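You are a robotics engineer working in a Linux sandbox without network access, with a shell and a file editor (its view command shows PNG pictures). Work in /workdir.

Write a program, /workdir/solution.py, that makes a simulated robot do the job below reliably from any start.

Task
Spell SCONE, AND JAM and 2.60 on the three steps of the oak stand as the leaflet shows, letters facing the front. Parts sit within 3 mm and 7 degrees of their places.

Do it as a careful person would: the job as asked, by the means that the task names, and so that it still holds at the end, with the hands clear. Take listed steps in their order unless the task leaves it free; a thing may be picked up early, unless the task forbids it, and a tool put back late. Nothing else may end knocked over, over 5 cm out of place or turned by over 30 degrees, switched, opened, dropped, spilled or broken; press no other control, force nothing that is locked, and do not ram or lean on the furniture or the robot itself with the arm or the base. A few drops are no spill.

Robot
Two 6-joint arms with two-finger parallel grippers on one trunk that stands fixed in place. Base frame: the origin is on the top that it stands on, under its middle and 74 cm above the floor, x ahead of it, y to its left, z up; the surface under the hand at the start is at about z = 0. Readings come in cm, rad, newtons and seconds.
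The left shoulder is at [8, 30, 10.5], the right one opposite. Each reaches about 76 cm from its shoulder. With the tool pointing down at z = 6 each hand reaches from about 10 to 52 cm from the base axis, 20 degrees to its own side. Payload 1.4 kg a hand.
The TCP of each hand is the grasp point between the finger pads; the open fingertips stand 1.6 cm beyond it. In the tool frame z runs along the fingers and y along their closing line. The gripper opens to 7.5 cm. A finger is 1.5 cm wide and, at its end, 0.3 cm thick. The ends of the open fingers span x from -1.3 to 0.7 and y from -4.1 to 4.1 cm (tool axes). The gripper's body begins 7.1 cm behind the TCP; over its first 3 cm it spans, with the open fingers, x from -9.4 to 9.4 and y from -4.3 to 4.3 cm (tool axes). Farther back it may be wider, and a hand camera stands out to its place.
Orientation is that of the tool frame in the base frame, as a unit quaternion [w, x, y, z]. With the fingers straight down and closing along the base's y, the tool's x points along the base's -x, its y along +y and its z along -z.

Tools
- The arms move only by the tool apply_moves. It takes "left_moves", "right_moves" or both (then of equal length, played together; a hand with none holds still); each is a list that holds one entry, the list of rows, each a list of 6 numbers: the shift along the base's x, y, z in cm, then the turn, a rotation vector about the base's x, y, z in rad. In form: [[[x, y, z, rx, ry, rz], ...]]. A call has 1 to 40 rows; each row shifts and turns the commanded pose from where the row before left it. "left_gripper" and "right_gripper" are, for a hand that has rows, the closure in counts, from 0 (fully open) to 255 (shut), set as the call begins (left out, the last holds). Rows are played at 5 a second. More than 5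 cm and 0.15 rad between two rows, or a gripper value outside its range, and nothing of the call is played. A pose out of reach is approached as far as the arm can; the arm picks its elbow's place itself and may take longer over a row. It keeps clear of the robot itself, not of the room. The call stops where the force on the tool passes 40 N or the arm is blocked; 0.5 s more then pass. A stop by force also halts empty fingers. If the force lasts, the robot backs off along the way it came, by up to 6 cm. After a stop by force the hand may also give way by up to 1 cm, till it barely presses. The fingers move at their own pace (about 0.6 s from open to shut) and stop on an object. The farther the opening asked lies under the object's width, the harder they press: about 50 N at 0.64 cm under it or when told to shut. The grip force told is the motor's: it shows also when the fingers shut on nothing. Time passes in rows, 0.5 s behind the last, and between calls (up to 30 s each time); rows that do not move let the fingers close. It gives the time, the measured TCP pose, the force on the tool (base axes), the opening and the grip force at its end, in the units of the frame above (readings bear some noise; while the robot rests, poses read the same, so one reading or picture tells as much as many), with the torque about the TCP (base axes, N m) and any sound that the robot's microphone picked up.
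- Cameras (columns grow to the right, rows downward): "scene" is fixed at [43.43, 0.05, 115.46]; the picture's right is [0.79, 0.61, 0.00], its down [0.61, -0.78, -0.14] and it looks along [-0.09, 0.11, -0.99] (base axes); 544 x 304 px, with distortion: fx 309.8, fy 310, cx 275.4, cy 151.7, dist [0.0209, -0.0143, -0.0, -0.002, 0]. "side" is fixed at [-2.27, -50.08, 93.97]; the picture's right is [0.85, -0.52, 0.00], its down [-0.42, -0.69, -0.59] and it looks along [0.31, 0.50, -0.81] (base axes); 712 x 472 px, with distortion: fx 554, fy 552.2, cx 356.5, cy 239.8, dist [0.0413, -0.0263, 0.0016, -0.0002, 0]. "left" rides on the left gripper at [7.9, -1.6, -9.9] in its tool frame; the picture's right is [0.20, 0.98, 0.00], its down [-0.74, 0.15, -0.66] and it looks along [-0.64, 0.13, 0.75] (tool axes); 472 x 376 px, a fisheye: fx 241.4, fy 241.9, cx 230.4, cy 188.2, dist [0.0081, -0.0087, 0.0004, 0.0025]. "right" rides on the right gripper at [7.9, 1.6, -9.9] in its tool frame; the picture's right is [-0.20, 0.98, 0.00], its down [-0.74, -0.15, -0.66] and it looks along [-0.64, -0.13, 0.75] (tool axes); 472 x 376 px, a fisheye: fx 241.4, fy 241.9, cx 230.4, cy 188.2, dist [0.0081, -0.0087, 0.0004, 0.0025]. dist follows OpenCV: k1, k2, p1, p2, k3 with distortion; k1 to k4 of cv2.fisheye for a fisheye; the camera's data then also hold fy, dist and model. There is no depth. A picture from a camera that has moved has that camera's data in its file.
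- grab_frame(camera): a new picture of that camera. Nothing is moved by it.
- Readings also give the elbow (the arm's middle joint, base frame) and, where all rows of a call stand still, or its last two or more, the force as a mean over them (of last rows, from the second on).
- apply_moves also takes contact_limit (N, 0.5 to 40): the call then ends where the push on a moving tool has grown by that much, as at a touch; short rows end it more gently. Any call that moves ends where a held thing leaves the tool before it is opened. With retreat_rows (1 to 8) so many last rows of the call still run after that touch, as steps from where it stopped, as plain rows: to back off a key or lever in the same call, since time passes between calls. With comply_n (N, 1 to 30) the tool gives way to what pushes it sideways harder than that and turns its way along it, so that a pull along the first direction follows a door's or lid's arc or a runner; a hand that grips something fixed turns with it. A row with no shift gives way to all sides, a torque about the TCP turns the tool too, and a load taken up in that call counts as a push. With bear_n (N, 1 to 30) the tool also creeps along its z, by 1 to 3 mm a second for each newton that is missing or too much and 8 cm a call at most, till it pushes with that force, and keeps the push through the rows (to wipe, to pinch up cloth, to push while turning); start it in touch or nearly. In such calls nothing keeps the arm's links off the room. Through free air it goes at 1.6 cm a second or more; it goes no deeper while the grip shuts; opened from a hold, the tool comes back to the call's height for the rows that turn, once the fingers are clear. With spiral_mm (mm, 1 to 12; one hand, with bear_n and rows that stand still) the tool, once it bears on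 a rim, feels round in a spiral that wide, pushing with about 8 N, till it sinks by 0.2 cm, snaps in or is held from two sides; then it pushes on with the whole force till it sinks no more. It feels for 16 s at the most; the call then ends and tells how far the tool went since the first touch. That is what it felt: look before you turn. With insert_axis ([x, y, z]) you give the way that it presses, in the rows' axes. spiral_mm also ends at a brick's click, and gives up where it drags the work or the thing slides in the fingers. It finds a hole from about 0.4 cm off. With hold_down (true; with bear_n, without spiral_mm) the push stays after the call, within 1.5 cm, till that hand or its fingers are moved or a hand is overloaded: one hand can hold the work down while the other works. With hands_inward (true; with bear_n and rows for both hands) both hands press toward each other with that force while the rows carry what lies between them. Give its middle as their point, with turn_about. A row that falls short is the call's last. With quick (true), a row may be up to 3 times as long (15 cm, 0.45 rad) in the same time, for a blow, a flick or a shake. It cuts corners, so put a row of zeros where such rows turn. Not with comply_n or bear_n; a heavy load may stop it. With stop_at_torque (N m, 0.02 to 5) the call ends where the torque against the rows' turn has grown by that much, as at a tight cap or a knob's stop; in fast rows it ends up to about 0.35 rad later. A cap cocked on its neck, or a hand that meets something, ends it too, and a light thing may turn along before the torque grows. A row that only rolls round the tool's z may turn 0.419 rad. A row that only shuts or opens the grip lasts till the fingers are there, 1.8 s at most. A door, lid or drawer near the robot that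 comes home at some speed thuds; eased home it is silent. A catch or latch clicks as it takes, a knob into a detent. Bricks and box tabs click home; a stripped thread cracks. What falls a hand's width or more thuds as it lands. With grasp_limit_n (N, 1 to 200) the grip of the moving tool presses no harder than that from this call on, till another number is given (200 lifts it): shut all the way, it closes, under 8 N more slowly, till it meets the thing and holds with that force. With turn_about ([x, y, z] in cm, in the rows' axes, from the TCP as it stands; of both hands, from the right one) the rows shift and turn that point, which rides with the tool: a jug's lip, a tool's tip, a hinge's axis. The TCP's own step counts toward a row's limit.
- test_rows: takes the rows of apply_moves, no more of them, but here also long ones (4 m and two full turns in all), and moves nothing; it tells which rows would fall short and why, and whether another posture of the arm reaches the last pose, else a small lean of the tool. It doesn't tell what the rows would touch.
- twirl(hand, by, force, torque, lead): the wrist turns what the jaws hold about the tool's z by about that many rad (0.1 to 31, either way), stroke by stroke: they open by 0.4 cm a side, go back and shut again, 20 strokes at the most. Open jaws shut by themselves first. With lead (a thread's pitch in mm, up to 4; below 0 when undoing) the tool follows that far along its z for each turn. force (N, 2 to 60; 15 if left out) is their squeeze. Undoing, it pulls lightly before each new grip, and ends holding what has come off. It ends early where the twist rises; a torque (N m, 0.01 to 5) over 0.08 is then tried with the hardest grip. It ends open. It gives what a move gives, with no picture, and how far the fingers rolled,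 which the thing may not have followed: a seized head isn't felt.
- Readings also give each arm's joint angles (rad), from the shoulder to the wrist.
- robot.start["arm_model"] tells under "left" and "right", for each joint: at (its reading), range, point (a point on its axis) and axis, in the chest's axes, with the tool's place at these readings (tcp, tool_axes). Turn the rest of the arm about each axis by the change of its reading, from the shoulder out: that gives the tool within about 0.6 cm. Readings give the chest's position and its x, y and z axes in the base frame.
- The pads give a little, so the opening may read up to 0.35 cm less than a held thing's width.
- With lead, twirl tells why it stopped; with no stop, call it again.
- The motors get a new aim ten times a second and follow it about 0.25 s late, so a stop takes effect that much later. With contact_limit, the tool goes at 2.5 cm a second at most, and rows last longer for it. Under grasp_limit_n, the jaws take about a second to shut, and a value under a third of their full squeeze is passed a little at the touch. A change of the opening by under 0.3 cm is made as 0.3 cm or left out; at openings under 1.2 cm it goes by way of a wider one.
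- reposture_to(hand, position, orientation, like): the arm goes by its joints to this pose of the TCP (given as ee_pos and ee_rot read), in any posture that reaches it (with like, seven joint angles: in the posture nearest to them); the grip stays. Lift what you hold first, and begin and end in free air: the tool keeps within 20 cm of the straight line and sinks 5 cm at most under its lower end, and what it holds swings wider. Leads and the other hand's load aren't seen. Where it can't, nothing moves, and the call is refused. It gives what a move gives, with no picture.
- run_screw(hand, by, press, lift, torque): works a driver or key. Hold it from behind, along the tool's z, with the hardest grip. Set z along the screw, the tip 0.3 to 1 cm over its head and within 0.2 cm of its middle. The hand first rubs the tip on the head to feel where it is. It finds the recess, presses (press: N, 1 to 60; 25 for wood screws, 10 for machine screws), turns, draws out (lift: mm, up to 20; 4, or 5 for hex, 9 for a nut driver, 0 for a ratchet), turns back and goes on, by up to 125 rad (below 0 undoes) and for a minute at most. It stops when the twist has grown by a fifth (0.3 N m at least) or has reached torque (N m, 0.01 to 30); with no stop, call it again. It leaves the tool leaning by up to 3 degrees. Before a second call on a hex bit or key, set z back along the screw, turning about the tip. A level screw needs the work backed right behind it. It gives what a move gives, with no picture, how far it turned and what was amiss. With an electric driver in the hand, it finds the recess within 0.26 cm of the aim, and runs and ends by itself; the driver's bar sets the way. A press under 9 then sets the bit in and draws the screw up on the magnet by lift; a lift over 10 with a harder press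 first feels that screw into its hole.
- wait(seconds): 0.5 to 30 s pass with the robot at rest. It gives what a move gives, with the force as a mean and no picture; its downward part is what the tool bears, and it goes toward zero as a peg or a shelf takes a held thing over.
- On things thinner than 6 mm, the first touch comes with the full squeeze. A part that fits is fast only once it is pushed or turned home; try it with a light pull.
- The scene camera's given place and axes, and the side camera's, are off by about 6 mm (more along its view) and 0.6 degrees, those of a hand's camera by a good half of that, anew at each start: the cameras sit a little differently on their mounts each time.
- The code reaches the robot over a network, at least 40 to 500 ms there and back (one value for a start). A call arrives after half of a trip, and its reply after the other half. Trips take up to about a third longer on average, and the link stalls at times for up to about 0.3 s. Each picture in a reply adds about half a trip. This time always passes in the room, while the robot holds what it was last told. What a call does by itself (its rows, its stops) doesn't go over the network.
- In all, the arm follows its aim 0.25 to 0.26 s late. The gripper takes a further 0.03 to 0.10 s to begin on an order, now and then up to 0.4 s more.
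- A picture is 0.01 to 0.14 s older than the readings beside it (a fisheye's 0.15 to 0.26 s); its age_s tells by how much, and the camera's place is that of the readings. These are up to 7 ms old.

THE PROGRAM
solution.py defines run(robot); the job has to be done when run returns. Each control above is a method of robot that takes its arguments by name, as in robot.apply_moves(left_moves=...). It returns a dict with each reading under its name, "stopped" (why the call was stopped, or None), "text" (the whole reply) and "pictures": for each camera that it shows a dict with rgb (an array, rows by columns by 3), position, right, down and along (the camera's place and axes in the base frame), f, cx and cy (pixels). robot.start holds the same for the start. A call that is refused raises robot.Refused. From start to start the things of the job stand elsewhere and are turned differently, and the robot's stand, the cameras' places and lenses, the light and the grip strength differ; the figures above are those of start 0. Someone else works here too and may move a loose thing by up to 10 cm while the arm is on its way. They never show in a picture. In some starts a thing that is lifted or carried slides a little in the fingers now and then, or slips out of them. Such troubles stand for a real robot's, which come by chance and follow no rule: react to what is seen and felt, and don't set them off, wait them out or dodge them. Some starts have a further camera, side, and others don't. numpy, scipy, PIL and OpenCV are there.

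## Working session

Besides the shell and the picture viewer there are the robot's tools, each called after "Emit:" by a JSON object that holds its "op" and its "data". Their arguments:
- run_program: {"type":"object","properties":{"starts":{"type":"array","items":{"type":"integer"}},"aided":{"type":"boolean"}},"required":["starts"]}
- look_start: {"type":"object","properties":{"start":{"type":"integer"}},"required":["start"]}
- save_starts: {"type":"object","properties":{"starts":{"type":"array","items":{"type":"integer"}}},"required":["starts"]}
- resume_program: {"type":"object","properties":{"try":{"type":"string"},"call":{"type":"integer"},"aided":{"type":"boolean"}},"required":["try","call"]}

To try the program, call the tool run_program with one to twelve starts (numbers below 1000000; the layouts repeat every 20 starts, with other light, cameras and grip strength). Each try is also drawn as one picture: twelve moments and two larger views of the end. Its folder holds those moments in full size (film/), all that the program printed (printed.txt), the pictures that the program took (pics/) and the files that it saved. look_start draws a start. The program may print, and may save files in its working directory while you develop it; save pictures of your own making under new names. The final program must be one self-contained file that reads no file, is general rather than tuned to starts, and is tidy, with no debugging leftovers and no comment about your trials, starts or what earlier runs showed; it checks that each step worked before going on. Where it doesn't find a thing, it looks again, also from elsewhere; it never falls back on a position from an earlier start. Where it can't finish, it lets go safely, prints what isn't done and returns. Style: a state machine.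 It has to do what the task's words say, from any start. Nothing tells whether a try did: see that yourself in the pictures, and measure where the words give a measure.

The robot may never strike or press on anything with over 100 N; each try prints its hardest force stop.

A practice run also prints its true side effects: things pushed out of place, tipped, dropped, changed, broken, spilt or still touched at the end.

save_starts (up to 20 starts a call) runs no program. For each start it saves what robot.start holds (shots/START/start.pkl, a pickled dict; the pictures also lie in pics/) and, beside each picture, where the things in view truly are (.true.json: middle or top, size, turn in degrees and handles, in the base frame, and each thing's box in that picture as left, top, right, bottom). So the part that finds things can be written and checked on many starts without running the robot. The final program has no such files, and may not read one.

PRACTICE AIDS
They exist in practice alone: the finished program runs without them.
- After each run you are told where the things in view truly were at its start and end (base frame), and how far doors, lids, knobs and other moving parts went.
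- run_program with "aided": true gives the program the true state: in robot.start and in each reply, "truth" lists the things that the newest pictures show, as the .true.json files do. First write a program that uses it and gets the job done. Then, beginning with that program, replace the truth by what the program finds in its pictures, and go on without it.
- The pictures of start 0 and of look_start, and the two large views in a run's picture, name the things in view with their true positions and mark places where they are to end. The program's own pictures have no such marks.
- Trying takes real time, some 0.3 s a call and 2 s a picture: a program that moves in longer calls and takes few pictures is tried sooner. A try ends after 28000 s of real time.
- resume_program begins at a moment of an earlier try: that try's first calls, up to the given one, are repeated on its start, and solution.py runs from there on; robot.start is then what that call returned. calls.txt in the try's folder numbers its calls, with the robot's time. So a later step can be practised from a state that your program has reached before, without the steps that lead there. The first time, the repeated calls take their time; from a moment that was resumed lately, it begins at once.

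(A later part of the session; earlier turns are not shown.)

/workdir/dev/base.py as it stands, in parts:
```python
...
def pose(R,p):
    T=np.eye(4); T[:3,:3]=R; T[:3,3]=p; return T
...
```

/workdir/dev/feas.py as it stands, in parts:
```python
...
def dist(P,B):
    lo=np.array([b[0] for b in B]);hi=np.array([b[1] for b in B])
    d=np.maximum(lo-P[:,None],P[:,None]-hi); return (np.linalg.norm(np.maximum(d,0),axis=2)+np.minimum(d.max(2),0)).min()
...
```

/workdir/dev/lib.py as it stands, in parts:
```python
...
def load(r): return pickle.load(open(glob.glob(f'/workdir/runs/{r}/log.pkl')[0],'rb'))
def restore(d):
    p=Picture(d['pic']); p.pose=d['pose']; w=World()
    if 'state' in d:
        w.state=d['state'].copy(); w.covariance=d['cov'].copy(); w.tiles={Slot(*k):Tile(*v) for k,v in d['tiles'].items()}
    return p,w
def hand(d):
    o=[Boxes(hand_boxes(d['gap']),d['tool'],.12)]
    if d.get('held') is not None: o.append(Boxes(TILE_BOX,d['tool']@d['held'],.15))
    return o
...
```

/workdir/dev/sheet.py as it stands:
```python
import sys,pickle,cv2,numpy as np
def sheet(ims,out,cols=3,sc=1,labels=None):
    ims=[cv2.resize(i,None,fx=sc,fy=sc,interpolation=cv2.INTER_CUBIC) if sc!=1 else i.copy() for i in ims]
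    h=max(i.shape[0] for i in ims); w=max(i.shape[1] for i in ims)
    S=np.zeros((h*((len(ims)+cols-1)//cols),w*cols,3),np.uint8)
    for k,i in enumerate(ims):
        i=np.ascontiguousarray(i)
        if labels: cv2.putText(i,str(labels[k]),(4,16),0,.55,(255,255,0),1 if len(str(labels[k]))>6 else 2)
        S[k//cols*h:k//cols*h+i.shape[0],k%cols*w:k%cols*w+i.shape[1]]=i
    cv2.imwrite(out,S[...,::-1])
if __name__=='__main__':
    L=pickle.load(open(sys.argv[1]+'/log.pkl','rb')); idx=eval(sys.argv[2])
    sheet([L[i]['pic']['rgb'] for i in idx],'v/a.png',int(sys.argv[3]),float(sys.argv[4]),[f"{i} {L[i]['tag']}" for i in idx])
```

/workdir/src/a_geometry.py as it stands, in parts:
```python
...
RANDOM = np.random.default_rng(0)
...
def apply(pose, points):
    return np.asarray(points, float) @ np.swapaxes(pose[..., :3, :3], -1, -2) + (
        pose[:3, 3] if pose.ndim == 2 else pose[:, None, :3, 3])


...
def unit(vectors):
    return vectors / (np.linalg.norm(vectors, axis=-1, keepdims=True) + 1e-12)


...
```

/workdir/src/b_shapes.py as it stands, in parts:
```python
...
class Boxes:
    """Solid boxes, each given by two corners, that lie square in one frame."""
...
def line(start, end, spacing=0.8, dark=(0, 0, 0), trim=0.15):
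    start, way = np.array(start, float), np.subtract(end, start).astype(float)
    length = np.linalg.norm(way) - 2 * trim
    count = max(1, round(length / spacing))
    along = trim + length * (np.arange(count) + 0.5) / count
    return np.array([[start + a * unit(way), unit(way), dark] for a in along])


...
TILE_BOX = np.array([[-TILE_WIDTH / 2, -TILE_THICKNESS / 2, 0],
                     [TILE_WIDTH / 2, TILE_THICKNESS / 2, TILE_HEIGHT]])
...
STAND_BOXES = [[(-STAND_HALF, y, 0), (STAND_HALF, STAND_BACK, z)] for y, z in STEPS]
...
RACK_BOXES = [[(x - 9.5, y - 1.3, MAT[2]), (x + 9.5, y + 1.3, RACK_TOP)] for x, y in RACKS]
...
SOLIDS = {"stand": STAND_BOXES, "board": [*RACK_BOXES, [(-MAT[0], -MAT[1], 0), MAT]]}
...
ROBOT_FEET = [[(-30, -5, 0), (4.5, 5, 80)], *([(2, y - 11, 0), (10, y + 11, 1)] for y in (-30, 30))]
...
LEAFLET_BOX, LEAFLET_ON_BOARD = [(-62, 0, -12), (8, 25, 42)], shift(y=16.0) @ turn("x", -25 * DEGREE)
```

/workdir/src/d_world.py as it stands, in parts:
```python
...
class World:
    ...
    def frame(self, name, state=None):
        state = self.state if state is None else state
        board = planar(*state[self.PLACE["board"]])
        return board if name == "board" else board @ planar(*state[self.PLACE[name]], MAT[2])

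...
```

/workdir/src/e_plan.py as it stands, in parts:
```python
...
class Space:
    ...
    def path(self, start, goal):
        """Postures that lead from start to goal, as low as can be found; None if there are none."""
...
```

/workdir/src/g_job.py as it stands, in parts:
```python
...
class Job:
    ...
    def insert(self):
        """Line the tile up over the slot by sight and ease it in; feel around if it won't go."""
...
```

```bash
cd /workdir && cat dev/dbg.py dev/lib.py dev/x_drop.py dev/build.sh dev/ed.py dev/show.py dev/truth.py dev/fake.py dev/t_route.py dev/t_path.py; ls runs
```

```text
# ---- development only
import pickle, time, traceback
np.set_printoptions(precision=3, suppress=True, linewidth=220)
LOG = []; QUIET = False; NOTES = None
def note(*a):
    if QUIET: return
    print(*a, file=NOTES)
    if NOTES and str(a[0]).startswith(("SETBACK", "LOST")): print(*a)
def keep(tag, picture, arm=None, **more):
    d = dict(tag=tag, pic=picture.lens, pose=picture.pose.copy(), truth=getattr(picture, 'truth', None), **more)
    if arm is not None:
        w = arm.world
        d.update(state=w.state.copy(), cov=w.covariance.copy(), side=arm.side, joints=arm.joints, tool=arm.tool, mount=arm.mount, gap=arm.gap,
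                 held=None if arm.held is None else arm.held.copy(), tiles={tuple(k): tuple(v) for k, v in w.tiles.items()})
    LOG.append(d); note(f"  [pic {len(LOG)-1} {tag}]")
def guarded(body, robot):
    global NOTES
    t = time.time(); NOTES = open('notes.txt', 'w')
    try: body(robot)
    except Exception: traceback.print_exc(file=__import__('sys').stdout)
    finally:
        NOTES.close(); pickle.dump(LOG, open('log.pkl', 'wb')); print('real', round(time.time() - t))
import sys,pickle,glob,time; sys.path.insert(0,'/workdir/dev')
exec(''.join(open(f).read() for f in sorted(glob.glob('/workdir/src/*.py'))+['/workdir/dev/dbg.py']))
from sheet import sheet
def load(r): return pickle.load(open(glob.glob(f'/workdir/runs/{r}/log.pkl')[0],'rb'))
def restore(d):
    p=Picture(d['pic']); p.pose=d['pose']; w=World()
    if 'state' in d:
        w.state=d['state'].copy(); w.covariance=d['cov'].copy(); w.tiles={Slot(*k):Tile(*v) for k,v in d['tiles'].items()}
    return p,w
def hand(d):
    o=[Boxes(hand_boxes(d['gap']),d['tool'],.12)]
    if d.get('held') is not None: o.append(Boxes(TILE_BOX,d['tool']@d['held'],.15))
    return o
def overlay(p,wires,sc=3,crop=None,gamma=.7):
    im=(255*(np.asarray(p.lens['rgb'])/255.)**gamma).astype(np.uint8); im=cv2.resize(im,None,fx=sc,fy=sc,interpolation=cv2.INTER_CUBIC)
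    for w,c in zip(wires,[(255,0,0),(0,255,255),(0,255,0),(255,0,255)]):
        for u,v in p.pixels(w[:,0]): cv2.circle(im,(int((u+.5)*sc*4-2),int((v+.5)*sc*4-2)),3,c,-1,cv2.LINE_AA,2)
    return im if crop is None else im[crop[1]*sc:crop[3]*sc,crop[0]*sc:crop[2]*sc]


def experiment(robot):
    job = Job(robot); world = job.world; job.locate(); job.survey()
    rng = np.random.default_rng(int(abs(robot.start["left_ee_pos"][0]) * 1000 + robot.start["pictures"]["left"]["f"] * 100))
    count = 0; lost = []
    while job.choose() != job.finish:
        count += 1
        if rng.random() < 0.3 and job.transfer.target.slot == job.goal and all(np.linalg.norm(p - world.seat(job.goal)[:3, 3]) > 9 for p in lost):
            state = job.take
            try:
                while state != job.choose: state = state()
                continue
            except Setback as s:
                note("SETBACK", s)
                if job.arm.held is None or not job.arm.gripping: job.arm.held = None; GOALS.pop(job.goal); continue
        else:
            try: job.take()
            except Setback as s:
                note("SETBACK", s); GOALS.pop(job.goal); job.arm.glide(shift(z=4) @ job.arm.tool); continue
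            arm, target = job.arm, job.transfer.target
            job.lean = arm.space(LEAVING_GAP, loaded=False).docking(target, inverse(arm.held)[None], False)[1][0]
            space = arm.space(); steps = space.path(arm.joints, arm.eased(space.standoff(job.hand_at(FREE), world.seat(*target))))
            rows = arm.rows_through(space.paced(steps)); k = rng.integers(1, len(rows) - 1)
            if not arm.play(rows[:k]): arm.play(rows[k:k + 2], gap=1.6)
        arm = job.arm; arm.play([], gap=1.6)
        drop = (arm.tool @ arm.held @ shift(z=2.8))[:3, 3]; arm.held = None; GOALS.pop(job.goal)
        names = {"2": "figure two", "6": "figure six", "0": "figure nought"}; name = names.get(job.glyph, "letter " + job.glyph.lower()) + " tile"
        known = [apply(world.seat(s), (0, 0, 2.8)) for s in world.tiles] + lost
        eyes = []; centre = None
        for view in range(5):
            if view < 2 or centre is None:
                targets = np.array([(drop[0] + x, drop[1] + y, 0) for x in range(-9, 10, 3) for y in range(-9, 10, 3)], float)
                for z in np.arange(0, 21, .5): targets[:, 2] = np.where(np.min([s.distance(targets) for s in world.solids()], 0) < 0.5, z, targets[:, 2])
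                distance = 25
            else:
                targets = centre + np.array([(0, 0, .6), (1, 0, .6), (-1, 0, .6), (0, 1, .6), (0, -1, .6)]); distance = 17
            if view == 2: eyes = []
            tool = arm.space(TAKING_GAP).viewpoint(arm.mount, targets, distance, eyes, arm.joints)
            if tool is None: note("SETBACK no viewpoint"); continue
            try: arm.travel(tool, TAKING_GAP)
            except Setback as s: note("SETBACK", s); continue
            picture = arm.snap(); ok = [arm.register(picture, n) for n in ("board", "stand")]; eyes.append(picture.eye)
            for t in picture.truth or []:
                if t["name"] == name and min(np.linalg.norm(np.subtract(known, t["centre"]), axis=1)) > 0.7: centre = np.array(t["centre"]); tt = t
            keep("drop", picture, arm, case=count, view=view, drop=drop, name=name, ok=ok, other=arm.other.joints, true=None if centre is None else tt)
        if centre is not None:
            lost.append(centre); note("LOST", name, drop.round(0), tt["centre"], tt["yaw"], tt["tilt"], tt["foot_top_z"])
            world.strays.append(inverse(world.frame("board")) @ shift(*centre[:2], tt["foot_top_z"][1] - 5.6))


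def run(robot):
    guarded(experiment, robot)
#!/bin/bash
cd /workdir; cat src/*.py dev/dbg.py $1 > solution.py; python3 -c "import ast;ast.parse(open('solution.py').read())"
def sub(f,a,b,n=1):
    f={'a':'src/a_geometry.py','b':'src/b_shapes.py','c':'src/c_vision.py','w':'src/c_wglyphs.py','d':'src/d_world.py','e':'src/e_plan.py','f':'src/f_arm.py','g':'src/g_job.py'}.get(f,f)
    s=open(f).read(); assert s.count(a)>=1,(f,a); open(f,'w').write(s.replace(a,b) if n==0 else s.replace(a,b,n))
import sys,pickle; sys.path.insert(0,'dev')
from sheet import sheet
ims=[];lab=[]
for s in eval(sys.argv[1]):
    st=pickle.load(open(f'shots/{s}/start.pkl','rb'))
    for c in sys.argv[2].split(','): ims.append(st['pictures'][c]['rgb']); lab.append(f'{s}')
sheet(ims,'v/a.png',int(sys.argv[3]),float(sys.argv[4]),lab)
import json,glob,numpy as np
from base import *
def layout(s):
    th={}
    for f in glob.glob(f'shots/{s}/pics/*.true.json'):
        for t in json.load(open(f))['things']: th[(t['name'],tuple(t['centre']))]=t
    st=[t for t in th.values() if 'stand' in t['name']][0]
    g=lambda n:np.array([t['centre'] for t in th.values() if t['name']==n][0])
    c,j,m,six,two=g('letter c tile'),g('letter j tile'),g('letter m tile'),g('figure six tile'),g('figure two tile')
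    d=six-m; yaw=np.arctan2(d[1],d[0]); R=rz(yaw); o=(m+six)/2+R@[0,8.5,0]; o[2]=0
    return pose(rz(np.radians(st['yaw'])),[*st['centre'][:2],1]),pose(R,o)
import sys,pickle,time; sys.path.insert(0,'/workdir')
import solution as S, numpy as np
from scipy.spatial.transform import Rotation
class R:
    def __init__(s,n):
        s.start=pickle.load(open(f'/workdir/shots/{n}/start.pkl','rb')); s.r=dict(s.start)
    def apply_moves(s,**k):
        for h in('left','right'):
            for row in k.get(h+'_moves',[[]])[0]:
                assert np.linalg.norm(row[:3])<5 and np.linalg.norm(row[3:])<.15,row
                s.r[h+'_ee_pos']=np.add(s.r[h+'_ee_pos'],row[:3]); w,x,y,z=s.r[h+'_ee_rot']
                x,y,z,w=(Rotation.from_rotvec(row[3:])*Rotation.from_quat([x,y,z,w])).as_quat(); s.r[h+'_ee_rot']=[w,x,y,z]
        return s.r
S.Arm.snap=lambda a:S.Picture(a.robot.start['pictures'][a.name]); S.Arm.register=lambda *a:True
r=R(int(sys.argv[1])); r.grab_frame=lambda camera:r.start
import os; os.chdir('/tmp'); S.run(r)
import sys; sys.path.insert(0,'dev')
from lib import *
from truth import layout
import lib; lib.QUIET=True
for s in eval(sys.argv[1]):
    S,B=layout(s); j=Job.__new__(Job); w=j.world=World(); w.put('board',B,1,1); w.put('stand',inverse(B)@S,1,1)
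    w.tiles={sl:Tile(g,False) for sl,g in zip(RACK_SLOTS,TILE_SET)}; o=''; t=time.time()
    for k in range(25):
        if j.choose()==j.finish: break
        T=j.transfer; g=np.flatnonzero((GRIPS==T.grip).all((1,2)))[0]
        o+=f" {j.glyph}{'LR'[T.side<0]}{GRIP_CHOICES[g,1]/DEGREE:+.0f}{'abAB'[int(GRIP_CHOICES[g,0]+2*(GRIP_CHOICES[g,2]>1.5))]}:{T.cost:.1f}"+('' if T.target.slot==j.goal else f'>{T.target.slot.owner[0]}({T.target.slot.x:.0f},{T.target.slot.y:.0f}){"t"*T.target.turned}')
        if not np.isfinite(T.cost): break
        del w.tiles[T.source.slot]; w.tiles[T.target.slot]=Tile(j.glyph,T.target.turned)
    print(s,f'{np.degrees(heading(S)):.0f} {time.time()-t:.0f}s',o,flush=True)
import sys; sys.path.insert(0,'dev')
from lib import *
L=load(sys.argv[1]); prev=None
for i,d in enumerate(L):
    if 'state' not in d or d['held'] is None: prev=None; continue
    if prev is not None and np.linalg.norm(prev['tool'][:3,3]-d['tool'][:3,3])>8:
        p,w=restore(d); sp=Space(w,d['side'],d['gap'],d['held']); t=time.time()
        a=sp.posture(sp.standoff(shift(z=2)@prev['tool'],w.frame('board'))); st=sp.path(a,d["joints"])
        if st is None: print(i,"NONE",sp.clearance(np.array([a,d["joints"]]))); prev=d; continue
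        T=sp.tool(st)[:,:3,3]
        print(i,len(st),len(sp.paced(st)),f'{time.time()-t:.1f}s',T[0],T[-1],'min',T.min(0),'max',T.max(0),'len %.0f'%np.linalg.norm(np.diff(T,axis=0),axis=1).sum())
    prev=d
002_start8
003_start1
004_start1
005_start1
008_start0
008_start6
008_start9
009_start1
010_start1
011_start2
011_start3
011_start5
011_start8
012_start20
012_start21
012_start23
012_start24
012_start26
012_start27
012_start28
012_start29
012_start30
012_start31
013_start40
013_start41
013_start46
013_start52
```

```bash
cd /workdir && grep -c SHIFTED runs/012*/notes.txt && cat > dev/cls.py <<'EOF'
import sys; sys.path.insert(0,'dev')
from lib import *
def rays(p):
    h,w=p.image.shape[:2]
    flat=(np.stack(np.meshgrid(np.arange(w),np.arange(h)),-1)-p.centre)/p.focal
    r=np.linalg.norm(flat,axis=-1,keepdims=True); an=np.linspace(0,1.5,200)
    a=np.interp(r,an*np.polyval([*p.dist[3::-1],1],an**2),an)
    return np.concatenate([np.sin(a)*unit(flat),np.cos(a)],-1)@p.pose[:3,:3].T
def depth(B,eye,R):
    e=apply(B.into_frame,eye); inv=(1/(R@B.into_frame[:3,:3].T+1e-9)).astype(np.float32); out=np.full(R.shape[:-1],1e3,np.float32)
    for lo,hi in zip(B.low,B.high):
        a,b=(lo-e).astype(np.float32)*inv,(hi-e).astype(np.float32)*inv
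        en,lv=np.minimum(a,b).max(-1),np.maximum(a,b).min(-1)
        out=np.where((en<lv)&(lv>0),np.minimum(out,en),out)
    return out
def classes(p,w,d):
    R=rays(p); B,S=w.frame('board'),w.frame('stand')
    tl=lambda n:[TILE_BOX+s[1:] for s in w.tiles if s.owner==n] or [[(0,0,-9),(0,0,-9)]]
    sol=[Boxes([(-60,-42,-1),(60,36,0)],B),Boxes(SOLIDS['board'][-1],B),Boxes(RACK_BOXES,B),Boxes(STAND_BOXES,S),Boxes(tl('board'),B),Boxes(tl('stand'),S),hand(d)[0],Boxes(LEAFLET_BOX,B@LEAFLET_ON_BOARD),Boxes(ROBOT_FEET)]
    D=np.array([depth(s,p.eye,R) for s in sol]); c=D.argmin(0); c[c==5]=4; c[D.min(0)>900]=9
    return c,D.min(0)
if __name__=='__main__':
  for r in ['013_start40','013_start41','013_start46','013_start52']:
    L=[d for d in load(r) if d['tag']=='drop']
    for d in L[::6]:
        p,w=restore(d); c,D=classes(p,w,d); im=np.log(p.image+3); ch=np.stack([im[...,1]-im[...,0],im[...,2]-im[...,1],im[...,1]],-1)
        o=f"{r[-2:]} {d['side']:+d} v{d['view']} "
        for k,n in enumerate(['table','mat','rack','stand','tile']):
            m=cv2.erode((c==k).astype(np.uint8),np.ones((5,5)))>0
            if m.sum()>200:
                v=ch[m]; 
                if k==4: v=v[v[:,2]>np.percentile(v[:,2],40)]
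                md=np.median(v,0); sd=1.48*np.median(abs(v-md),0); o+=f"| {n} {md[0]:+.2f} {md[1]:+.2f} {np.exp(md[2]):3.0f} ±{sd[0]:.2f} {sd[1]:.2f}"
            else: o+='|'+' '*(len(n)+27)
        print(o)
EOF
export OMP_NUM_THREADS=1 OPENBLAS_NUM_THREADS=1; time python3 dev/cls.py
```

```text
runs/012_start20/notes.txt:4
runs/012_start21/notes.txt:10
runs/012_start23/notes.txt:6
runs/012_start24/notes.txt:1
runs/012_start26/notes.txt:4
runs/012_start27/notes.txt:3
runs/012_start28/notes.txt:10
runs/012_start29/notes.txt:3
runs/012_start30/notes.txt:3
runs/012_start31/notes.txt:1
40 -1 v0 | table -0.16 -0.35 182 ±0.03 0.04| mat +0.19 -0.16 138 ±0.01 0.01| rack -0.14 -0.39 159 ±0.02 0.07| stand -0.27 -0.30  75 ±0.07 0.08| tile -0.03 -0.24 146 ±0.02 0.04
40 +1 v1 | table -0.12 -0.34 170 ±0.03 0.05| mat +0.26 -0.12 124 ±0.01 0.01| rack -0.10 -0.36 147 ±0.02 0.04| stand -0.29 -0.38  52 ±0.11 0.16| tile +0.03 -0.20 149 ±0.02 0.04
40 +1 v2 | table -0.10 -0.33 178 ±0.03 0.04| mat +0.26 -0.12 115 ±0.01 0.01| rack -0.10 -0.35 132 ±0.02 0.05| stand -0.31 -0.44  46 ±0.08 0.15| tile +0.02 -0.21 135 ±0.04 0.08
40 +1 v3 | table -0.12 -0.36 171 ±0.03 0.05| mat +0.25 -0.12 113 ±0.01 0.01| rack -0.09 -0.34 136 ±0.03 0.07|                                | tile +0.04 -0.12 203 ±0.02 0.04
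40 +1 v4 | table -0.10 -0.33 185 ±0.03 0.05| mat +0.26 -0.11 131 ±0.01 0.01| rack -0.11 -0.38 139 ±0.02 0.04| stand -0.22 -0.25  85 ±0.11 0.13| tile +0.03 -0.20 139 ±0.02 0.11
40 +1 v0 | table -0.11 -0.33 181 ±0.02 0.05| mat +0.26 -0.11 141 ±0.01 0.01| rack -0.10 -0.36 163 ±0.02 0.04| stand -0.24 -0.27  80 ±0.09 0.11| tile +0.06 -0.07 255 ±0.01 0.01
40 -1 v1 | table -0.17 -0.37 180 ±0.03 0.04| mat +0.19 -0.17  96 ±0.02 0.01| rack -0.14 -0.37 136 ±0.02 0.06| stand -0.39 -0.62  33 ±0.03 0.05| tile -0.07 -0.33 118 ±0.04 0.04
40 -1 v2 | table -0.18 -0.38 172 ±0.02 0.05| mat +0.19 -0.17 122 ±0.02 0.01| rack -0.14 -0.38 163 ±0.03 0.06| stand -0.15 -0.08   4 ±0.16 0.22| tile -0.04 -0.22 157 ±0.05 0.14
40 -1 v3 | table -0.16 -0.37 167 ±0.03 0.07| mat +0.19 -0.18 101 ±0.02 0.01| rack -0.16 -0.46 117 ±0.05 0.13| stand -0.32 -0.36  67 ±0.06 0.10| tile -0.08 -0.32 105 ±0.03 0.07
41 +1 v0 | table -0.22 -0.40 188 ±0.04 0.04| mat +0.11 -0.20 132 ±0.01 0.01|                               | stand -0.37 -0.37  69 ±0.12 0.12| tile -0.12 -0.26 155 ±0.05 0.05
41 -1 v1 | table -0.21 -0.41 184 ±0.02 0.05| mat +0.16 -0.19 128 ±0.01 0.01| rack -0.19 -0.42 156 ±0.02 0.05| stand -0.37 -0.38  76 ±0.15 0.17| tile -0.09 -0.25 158 ±0.03 0.07
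41 +1 v2 | table -0.22 -0.40 196 ±0.04 0.05| mat +0.11 -0.20 139 ±0.02 0.01| rack -0.24 -0.47 154 ±0.02 0.05| stand -0.30 -0.35  75 ±0.21 0.14| tile -0.13 -0.27 162 ±0.02 0.03
41 +1 v3 | table -0.25 -0.45 182 ±0.03 0.06| mat +0.12 -0.21 132 ±0.02 0.01| rack -0.22 -0.44 165 ±0.04 0.07|                                | tile -0.12 -0.31 151 ±0.03 0.10
41 +1 v4 | table -0.23 -0.42 189 ±0.04 0.05| mat +0.12 -0.21 122 ±0.02 0.01| rack -0.23 -0.46 147 ±0.02 0.07| stand -0.32 -0.29  97 ±0.14 0.14| tile -0.12 -0.31 118 ±0.03 0.07
41 +1 v0 | table -0.21 -0.40 204 ±0.04 0.04| mat +0.11 -0.21 137 ±0.02 0.01| rack -0.21 -0.41 168 ±0.02 0.07| stand -0.40 -0.44  68 ±0.08 0.17| tile -0.11 -0.25 180 ±0.02 0.04
46 -1 v0 | table -0.19 -0.38 203 ±0.05 0.06| mat +0.13 -0.20 138 ±0.01 0.01| rack -0.20 -0.44 132 ±0.07 0.16| stand -0.39 -0.42  64 ±0.14 0.20| tile -0.12 -0.29 147 ±0.03 0.02
46 +1 v1 | table -0.16 -0.40 154 ±0.03 0.05| mat +0.19 -0.19 108 ±0.01 0.01| rack -0.14 -0.45 139 ±0.05 0.09| stand -0.32 -0.38  57 ±0.14 0.16| tile -0.05 -0.29 122 ±0.04 0.04
46 +1 v2 | table -0.17 -0.44 166 ±0.03 0.05| mat +0.19 -0.20 116 ±0.01 0.01| rack -0.16 -0.43 136 ±0.03 0.05| stand -0.03 -0.04   4 ±0.14 0.15| tile -0.02 -0.23 156 ±0.07 0.14
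46 +1 v3 | table -0.15 -0.39 168 ±0.03 0.05| mat +0.19 -0.20  93 ±0.02 0.02| rack -0.18 -0.46 135 ±0.02 0.05| stand -0.43 -0.71  31 ±0.04 0.07| tile -0.04 -0.24 167 ±0.06 0.10
46 +1 v4 | table -0.16 -0.41 172 ±0.04 0.06| mat +0.19 -0.20 124 ±0.01 0.01| rack -0.13 -0.44 156 ±0.03 0.06| stand -0.18 -0.23  90 ±0.16 0.10| tile -0.04 -0.28 147 ±0.04 0.09
46 +1 v0 | table -0.14 -0.38 173 ±0.04 0.06| mat +0.18 -0.19 123 ±0.01 0.01| rack -0.17 -0.47 128 ±0.04 0.10| stand -0.36 -0.47  57 ±0.06 0.17| tile -0.08 -0.32 119 ±0.04 0.05
46 -1 v1 | table -0.17 -0.41 213 ±0.08 0.05| mat +0.13 -0.20 160 ±0.01 0.01| rack -0.20 -0.42 177 ±0.03 0.07| stand -0.36 -0.42  83 ±0.14 0.17| tile -0.12 -0.30 174 ±0.03 0.07
46 -1 v2 | table -0.19 -0.39 211 ±0.06 0.05| mat +0.12 -0.21 105 ±0.02 0.02|                               | stand -0.37 -0.40  73 ±0.16 0.22| tile -0.14 -0.30 145 ±0.01 0.02
46 -1 v3 | table -0.22 -0.42 194 ±0.03 0.06| mat +0.13 -0.20 141 ±0.02 0.01| rack -0.19 -0.40 177 ±0.03 0.06| stand -0.36 -0.40  69 ±0.10 0.17| tile -0.07 -0.22 222 ±0.09 0.12
52 -1 v0 | table -0.22 -0.43 171 ±0.03 0.04| mat +0.14 -0.23 110 ±0.01 0.01| rack -0.19 -0.43 118 ±0.03 0.05| stand -0.36 -0.50  43 ±0.05 0.22| tile -0.08 -0.25 158 ±0.06 0.11
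52 +1 v1 | table -0.22 -0.44 175 ±0.02 0.05| mat +0.15 -0.20 123 ±0.01 0.01| rack -0.18 -0.42 159 ±0.03 0.06| stand -0.37 -0.43  57 ±0.15 0.16| tile -0.07 -0.27 161 ±0.03 0.09
52 +1 v2 | table -0.21 -0.45 190 ±0.02 0.04| mat +0.15 -0.20 122 ±0.01 0.01| rack -0.17 -0.39 167 ±0.04 0.08| stand -0.34 -0.52  44 ±0.06 0.14| tile -0.06 -0.21 211 ±0.04 0.11
52 +1 v3 | table -0.20 -0.42 183 ±0.02 0.04| mat +0.15 -0.20 124 ±0.01 0.01| rack -0.17 -0.36 173 ±0.02 0.04| stand -0.35 -0.42  60 ±0.05 0.12| tile -0.09 -0.26 159 ±0.05 0.05
52 +1 v4 | table -0.20 -0.41 184 ±0.03 0.06| mat +0.15 -0.20  97 ±0.01 0.01| rack -0.19 -0.46 118 ±0.03 0.11| stand -0.36 -0.46  48 ±0.09 0.18| tile -0.07 -0.30 153 ±0.02 0.04
52 -1 v0 | table -0.21 -0.43 177 ±0.03 0.04| mat +0.13 -0.23 102 ±0.01 0.01| rack -0.17 -0.38 145 ±0.01 0.01| stand -0.29 -0.38  75 ±0.18 0.16| tile -0.10 -0.28 152 ±0.04 0.07
real	0m28.878s
user	0m28.136s
sys	0m0.355s
```

```bash
cd /workdir && cat > dev/l1.py <<'EOF'
import sys; sys.path.insert(0,'dev')
from cls import *
def like(p,c):
    im=np.log(p.image+3); ref=np.median(im[c==1],0); r,g,b=np.moveaxis(im-ref,-1,0)
    return np.clip(np.minimum.reduce([(b-r+0.44)/0.06,(r-g-0.12)/0.04,(g+0.4)/0.15]),-1,1)
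ims=[];lab=[]
for r,idx in eval(sys.argv[1]):
    L=[d for d in load('013_start%d'%r) if d['tag']=='drop']
    for i in idx:
        d=L[i]; p,w=restore(d); c,D=classes(p,w,d); l=like(p,c)
        v=np.repeat(((l+1)*127)[...,None],3,2); v[c>=6]*=(1,.5,.5); v[c==4]*=(.4,.6,1)
        ims+=[np.asarray(p.lens['rgb']),v.astype(np.uint8)]; lab+=[f'{r}/{i}','']
sheet(ims,'v/a.png',4,1,lab)
EOF
export OMP_NUM_THREADS=1 OPENBLAS_NUM_THREADS=1; python3 dev/l1.py "[(40,[0,13]),(41,[6,18]),(46,[11,38]),(52,[20,34])]"
```

```text
(no output)
```

View /workdir/v/a.png

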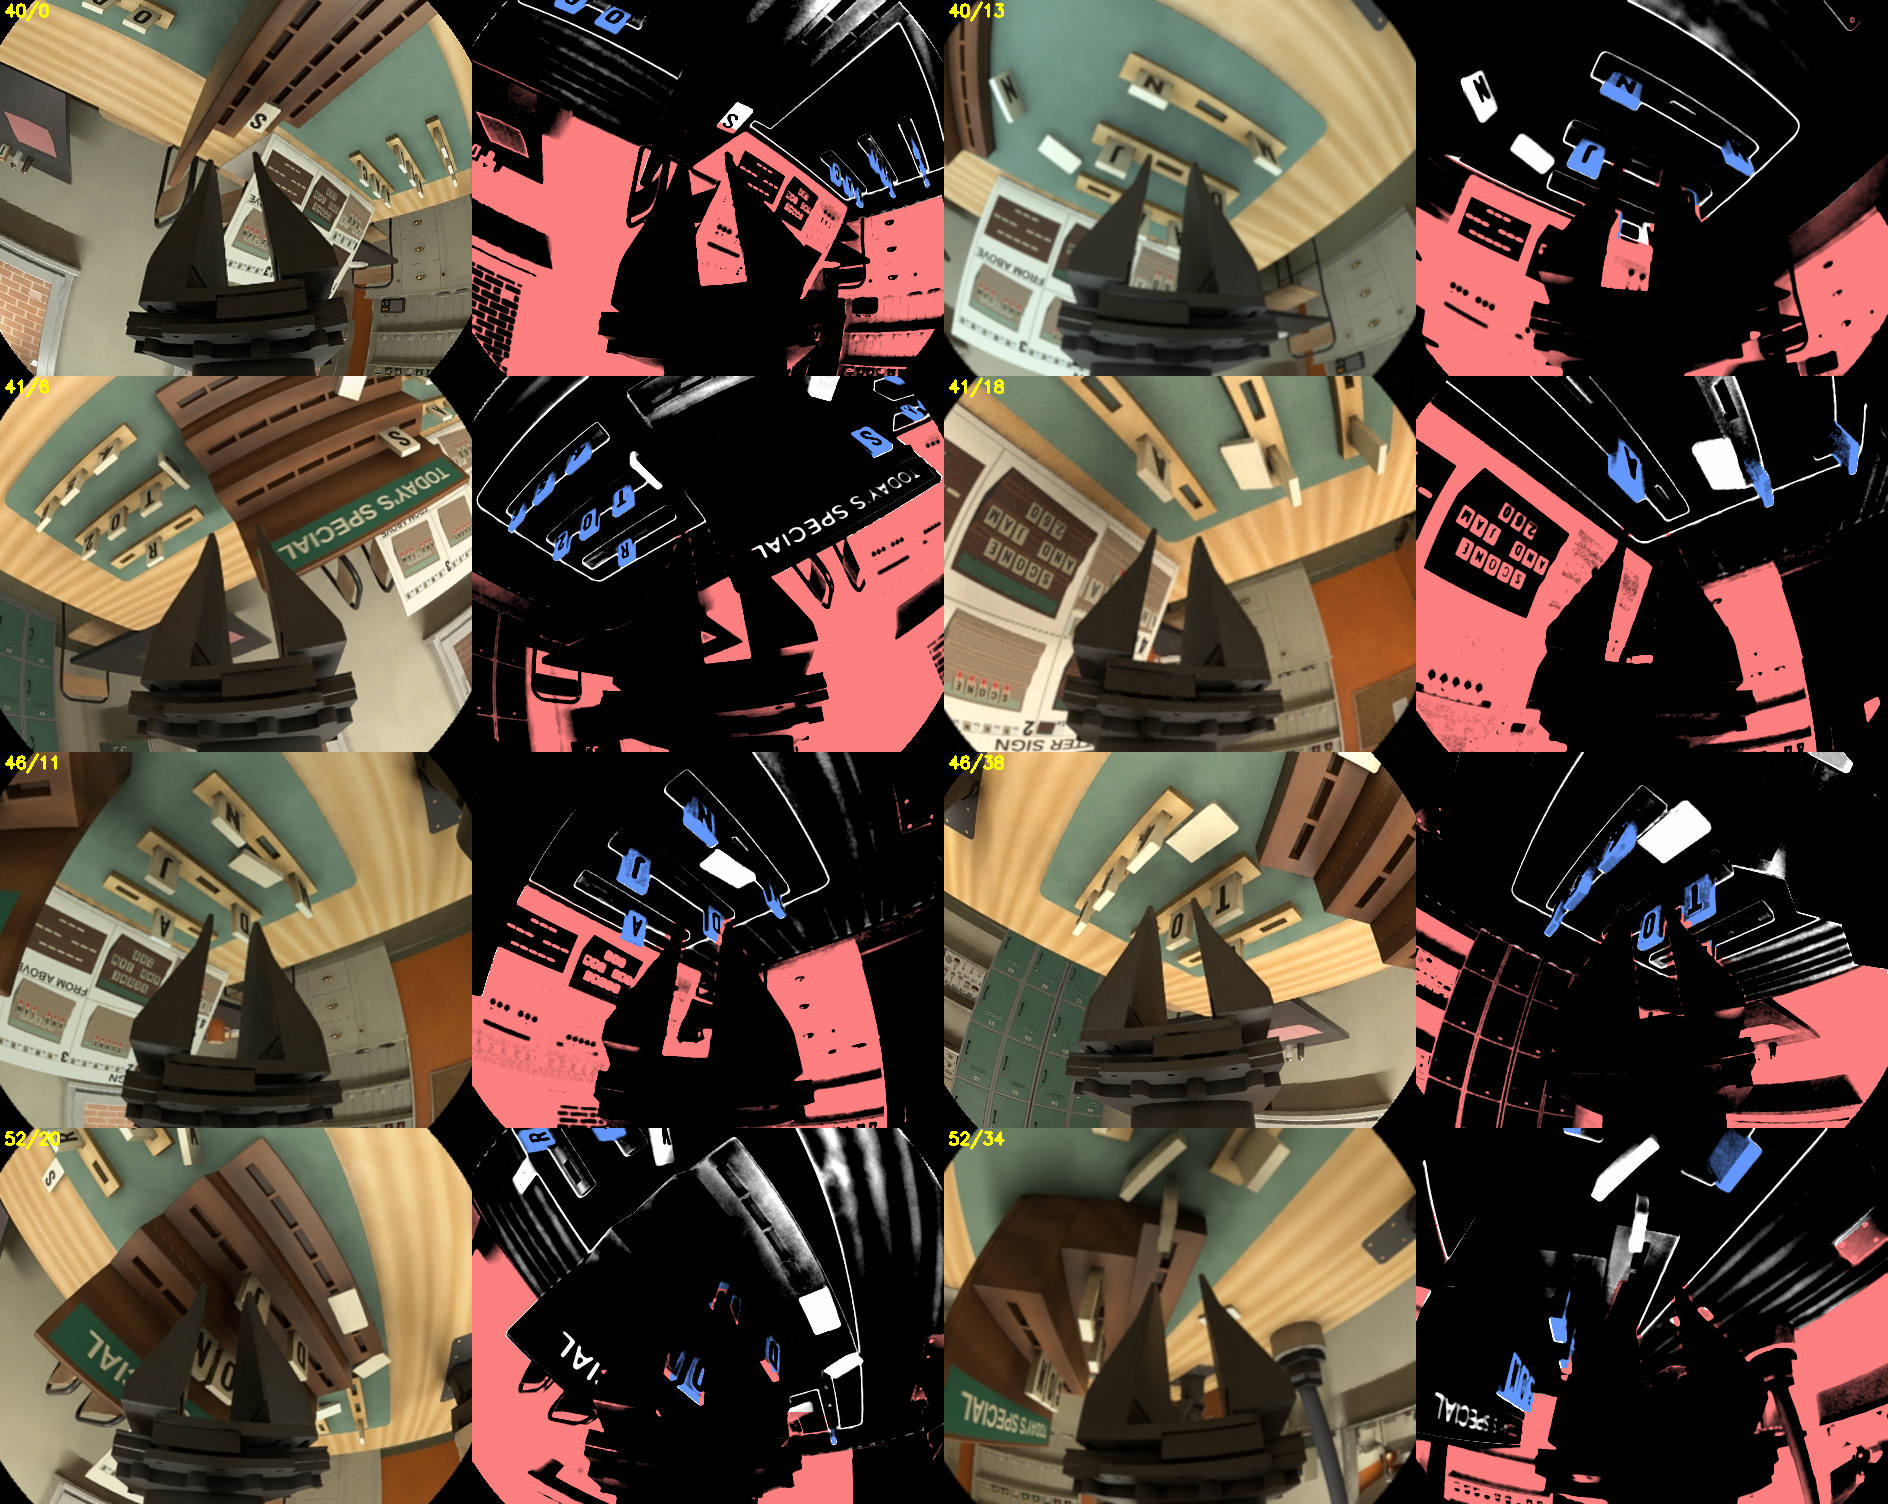

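```bash
cd /workdir && cat > dev/l2.py <<'EOF'
import sys; sys.path.insert(0,'dev')
from cls import *
S={k:[] for k in range(5)}
for r in (40,41,46,52):
    L=[d for d in load('013_start%d'%r) if 'state' in d]
    for d in L[::5]:
        p,w=restore(d); c,D=classes(p,w,d); im=np.log(p.image+3); R=rays(p)
        ok=(R@p.pose[:3,2]>np.cos(1.0))&(D<35)
        if d.get('held') is not None: ok&=depth(hand(d)[1],p.eye,R)>900
        if ((c==1)&ok).sum()<300: continue
        x=im-np.median(im[(c==1)&ok],0)
        for k in S:
            m=(cv2.erode((c==k).astype(np.uint8),np.ones((5,5)))>0)&ok
            v=x[m]; S[k].append(v[RANDOM.permutation(len(v))[:1500]])
pickle.dump({k:np.vstack(v) for k,v in S.items()},open('/tmp/col.pkl','wb'))
EOF
export OMP_NUM_THREADS=1 OPENBLAS_NUM_THREADS=1; python3 dev/l2.py; cat > dev/l3.py <<'EOF'
import pickle,numpy as np,cv2
S=pickle.load(open('/tmp/col.pkl','rb')); out=[]
for fy,ry in ((lambda v:v[:,2]-v[:,1],(-.55,.2)),(lambda v:v[:,1],(-2,1.2))):
    im=np.zeros((150,150,3))
    for ks,ch in (((4,),1),((0,2),2),((3,),0),((1,),0)):
        v=np.vstack([S[k] for k in ks]); H=np.histogram2d(fy(v),v[:,0]-v[:,1],150,(ry,(-.1,.65)))[0]/len(v)
        im[...,ch]+=np.clip(np.log10(H+1e-9)+4.7,0,2.2)/2.2
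    im=cv2.resize((im.clip(0,1)*255).astype(np.uint8),None,fx=5,fy=5,interpolation=0)
    for x in np.arange(0,.65,.1): u=int((x+.1)/.75*750); cv2.line(im,(u,0),(u,750),(90,90,90)); cv2.putText(im,f'{x:.1f}',(u,12),0,.45,(255,255,255))
    for y in np.arange(-2,1.2,.1 if ry[0]>-1 else .4): u=int((y-ry[0])/(ry[1]-ry[0])*750); cv2.line(im,(0,u),(750,u),(90,90,90)); cv2.putText(im,f'{y:.1f}',(0,u),0,.45,(255,255,255))
    out.append(im)
cv2.imwrite('v/a.png',np.hstack(out))
EOF
python3 dev/l3.py
```

```text
(no output)
```

View /workdir/v/a.png

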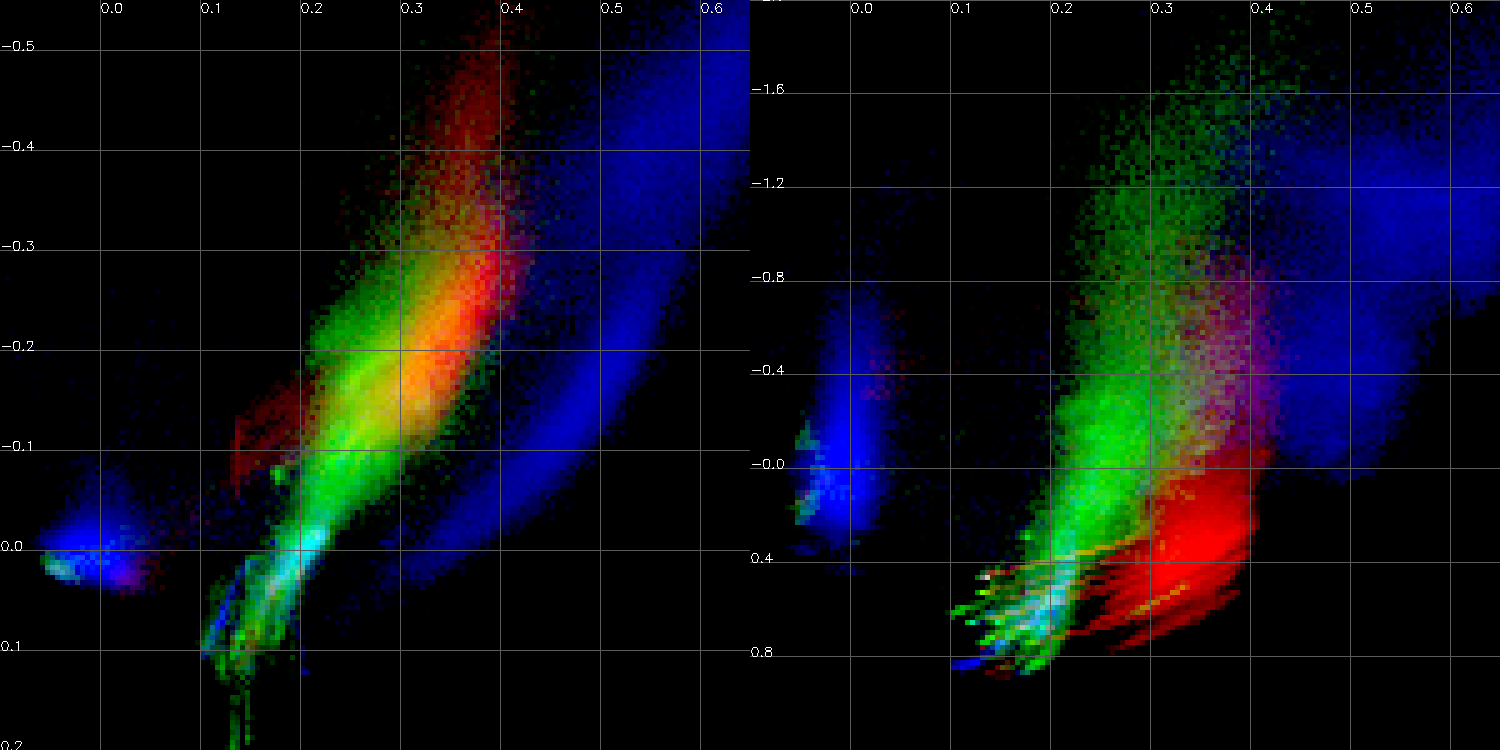

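```bash
cd /workdir && cat > dev/l4.py <<'EOF'
import pickle,numpy as np
S=pickle.load(open('/tmp/col.pkl','rb'))
f=lambda v:np.c_[v[:,0]-v[:,1],v[:,2]-v[:,1],v[:,1],np.ones(len(v))]
T=f(S[4]); T=T[(T[:,2]>-.6)&(T[:,0]>.1)]; W=f(np.vstack([S[0],S[2]])); W=W[(W[:,0]>.1)]
X=np.vstack([T,W]); y=np.r_[np.ones(len(T)),np.zeros(len(W))]; wt=np.where(y,1/len(T),1/len(W)); b=np.zeros(4)
for _ in range(20):
    p=1/(1+np.exp(-X@b)); b+=np.linalg.solve((X.T*(wt*p*(1-p)))@X,X.T@(wt*(y-p)))
print(b,(T@b<0).mean(),(W@b>0).mean())
for g in ((-.6,-.3),(-.3,0),(0,.3),(.3,1)):
    t=T[(T[:,2]>g[0])&(T[:,2]<g[1])]; w=W[(W[:,2]>g[0])&(W[:,2]<g[1])]; print(g,len(t),len(w),np.percentile(t@b,[5,25,50]).round(1),np.percentile(w@b,[50,75,95]).round(1))
EOF
python3 dev/l4.py
```

```text
[-16.05834513  28.56271928  -7.50764727  10.40604575] 0.06354098360655738 0.068589678897721
(-0.6, -0.3) 9177 8933 [-0.8  2.4  3.9] [-1.9 -0.3  5.6]
(-0.3, 0) 24271 10933 [-1.1  1.3  2.4] [-2.  -0.7  3.2]
(0, 0.3) 22469 47526 [-0.1  1.7  2.7] [-3.4 -2.3 -0.6]
(0.3, 1) 20333 92911 [1.3 2.6 3.4] [-3.3 -2.3 -0.5]
```

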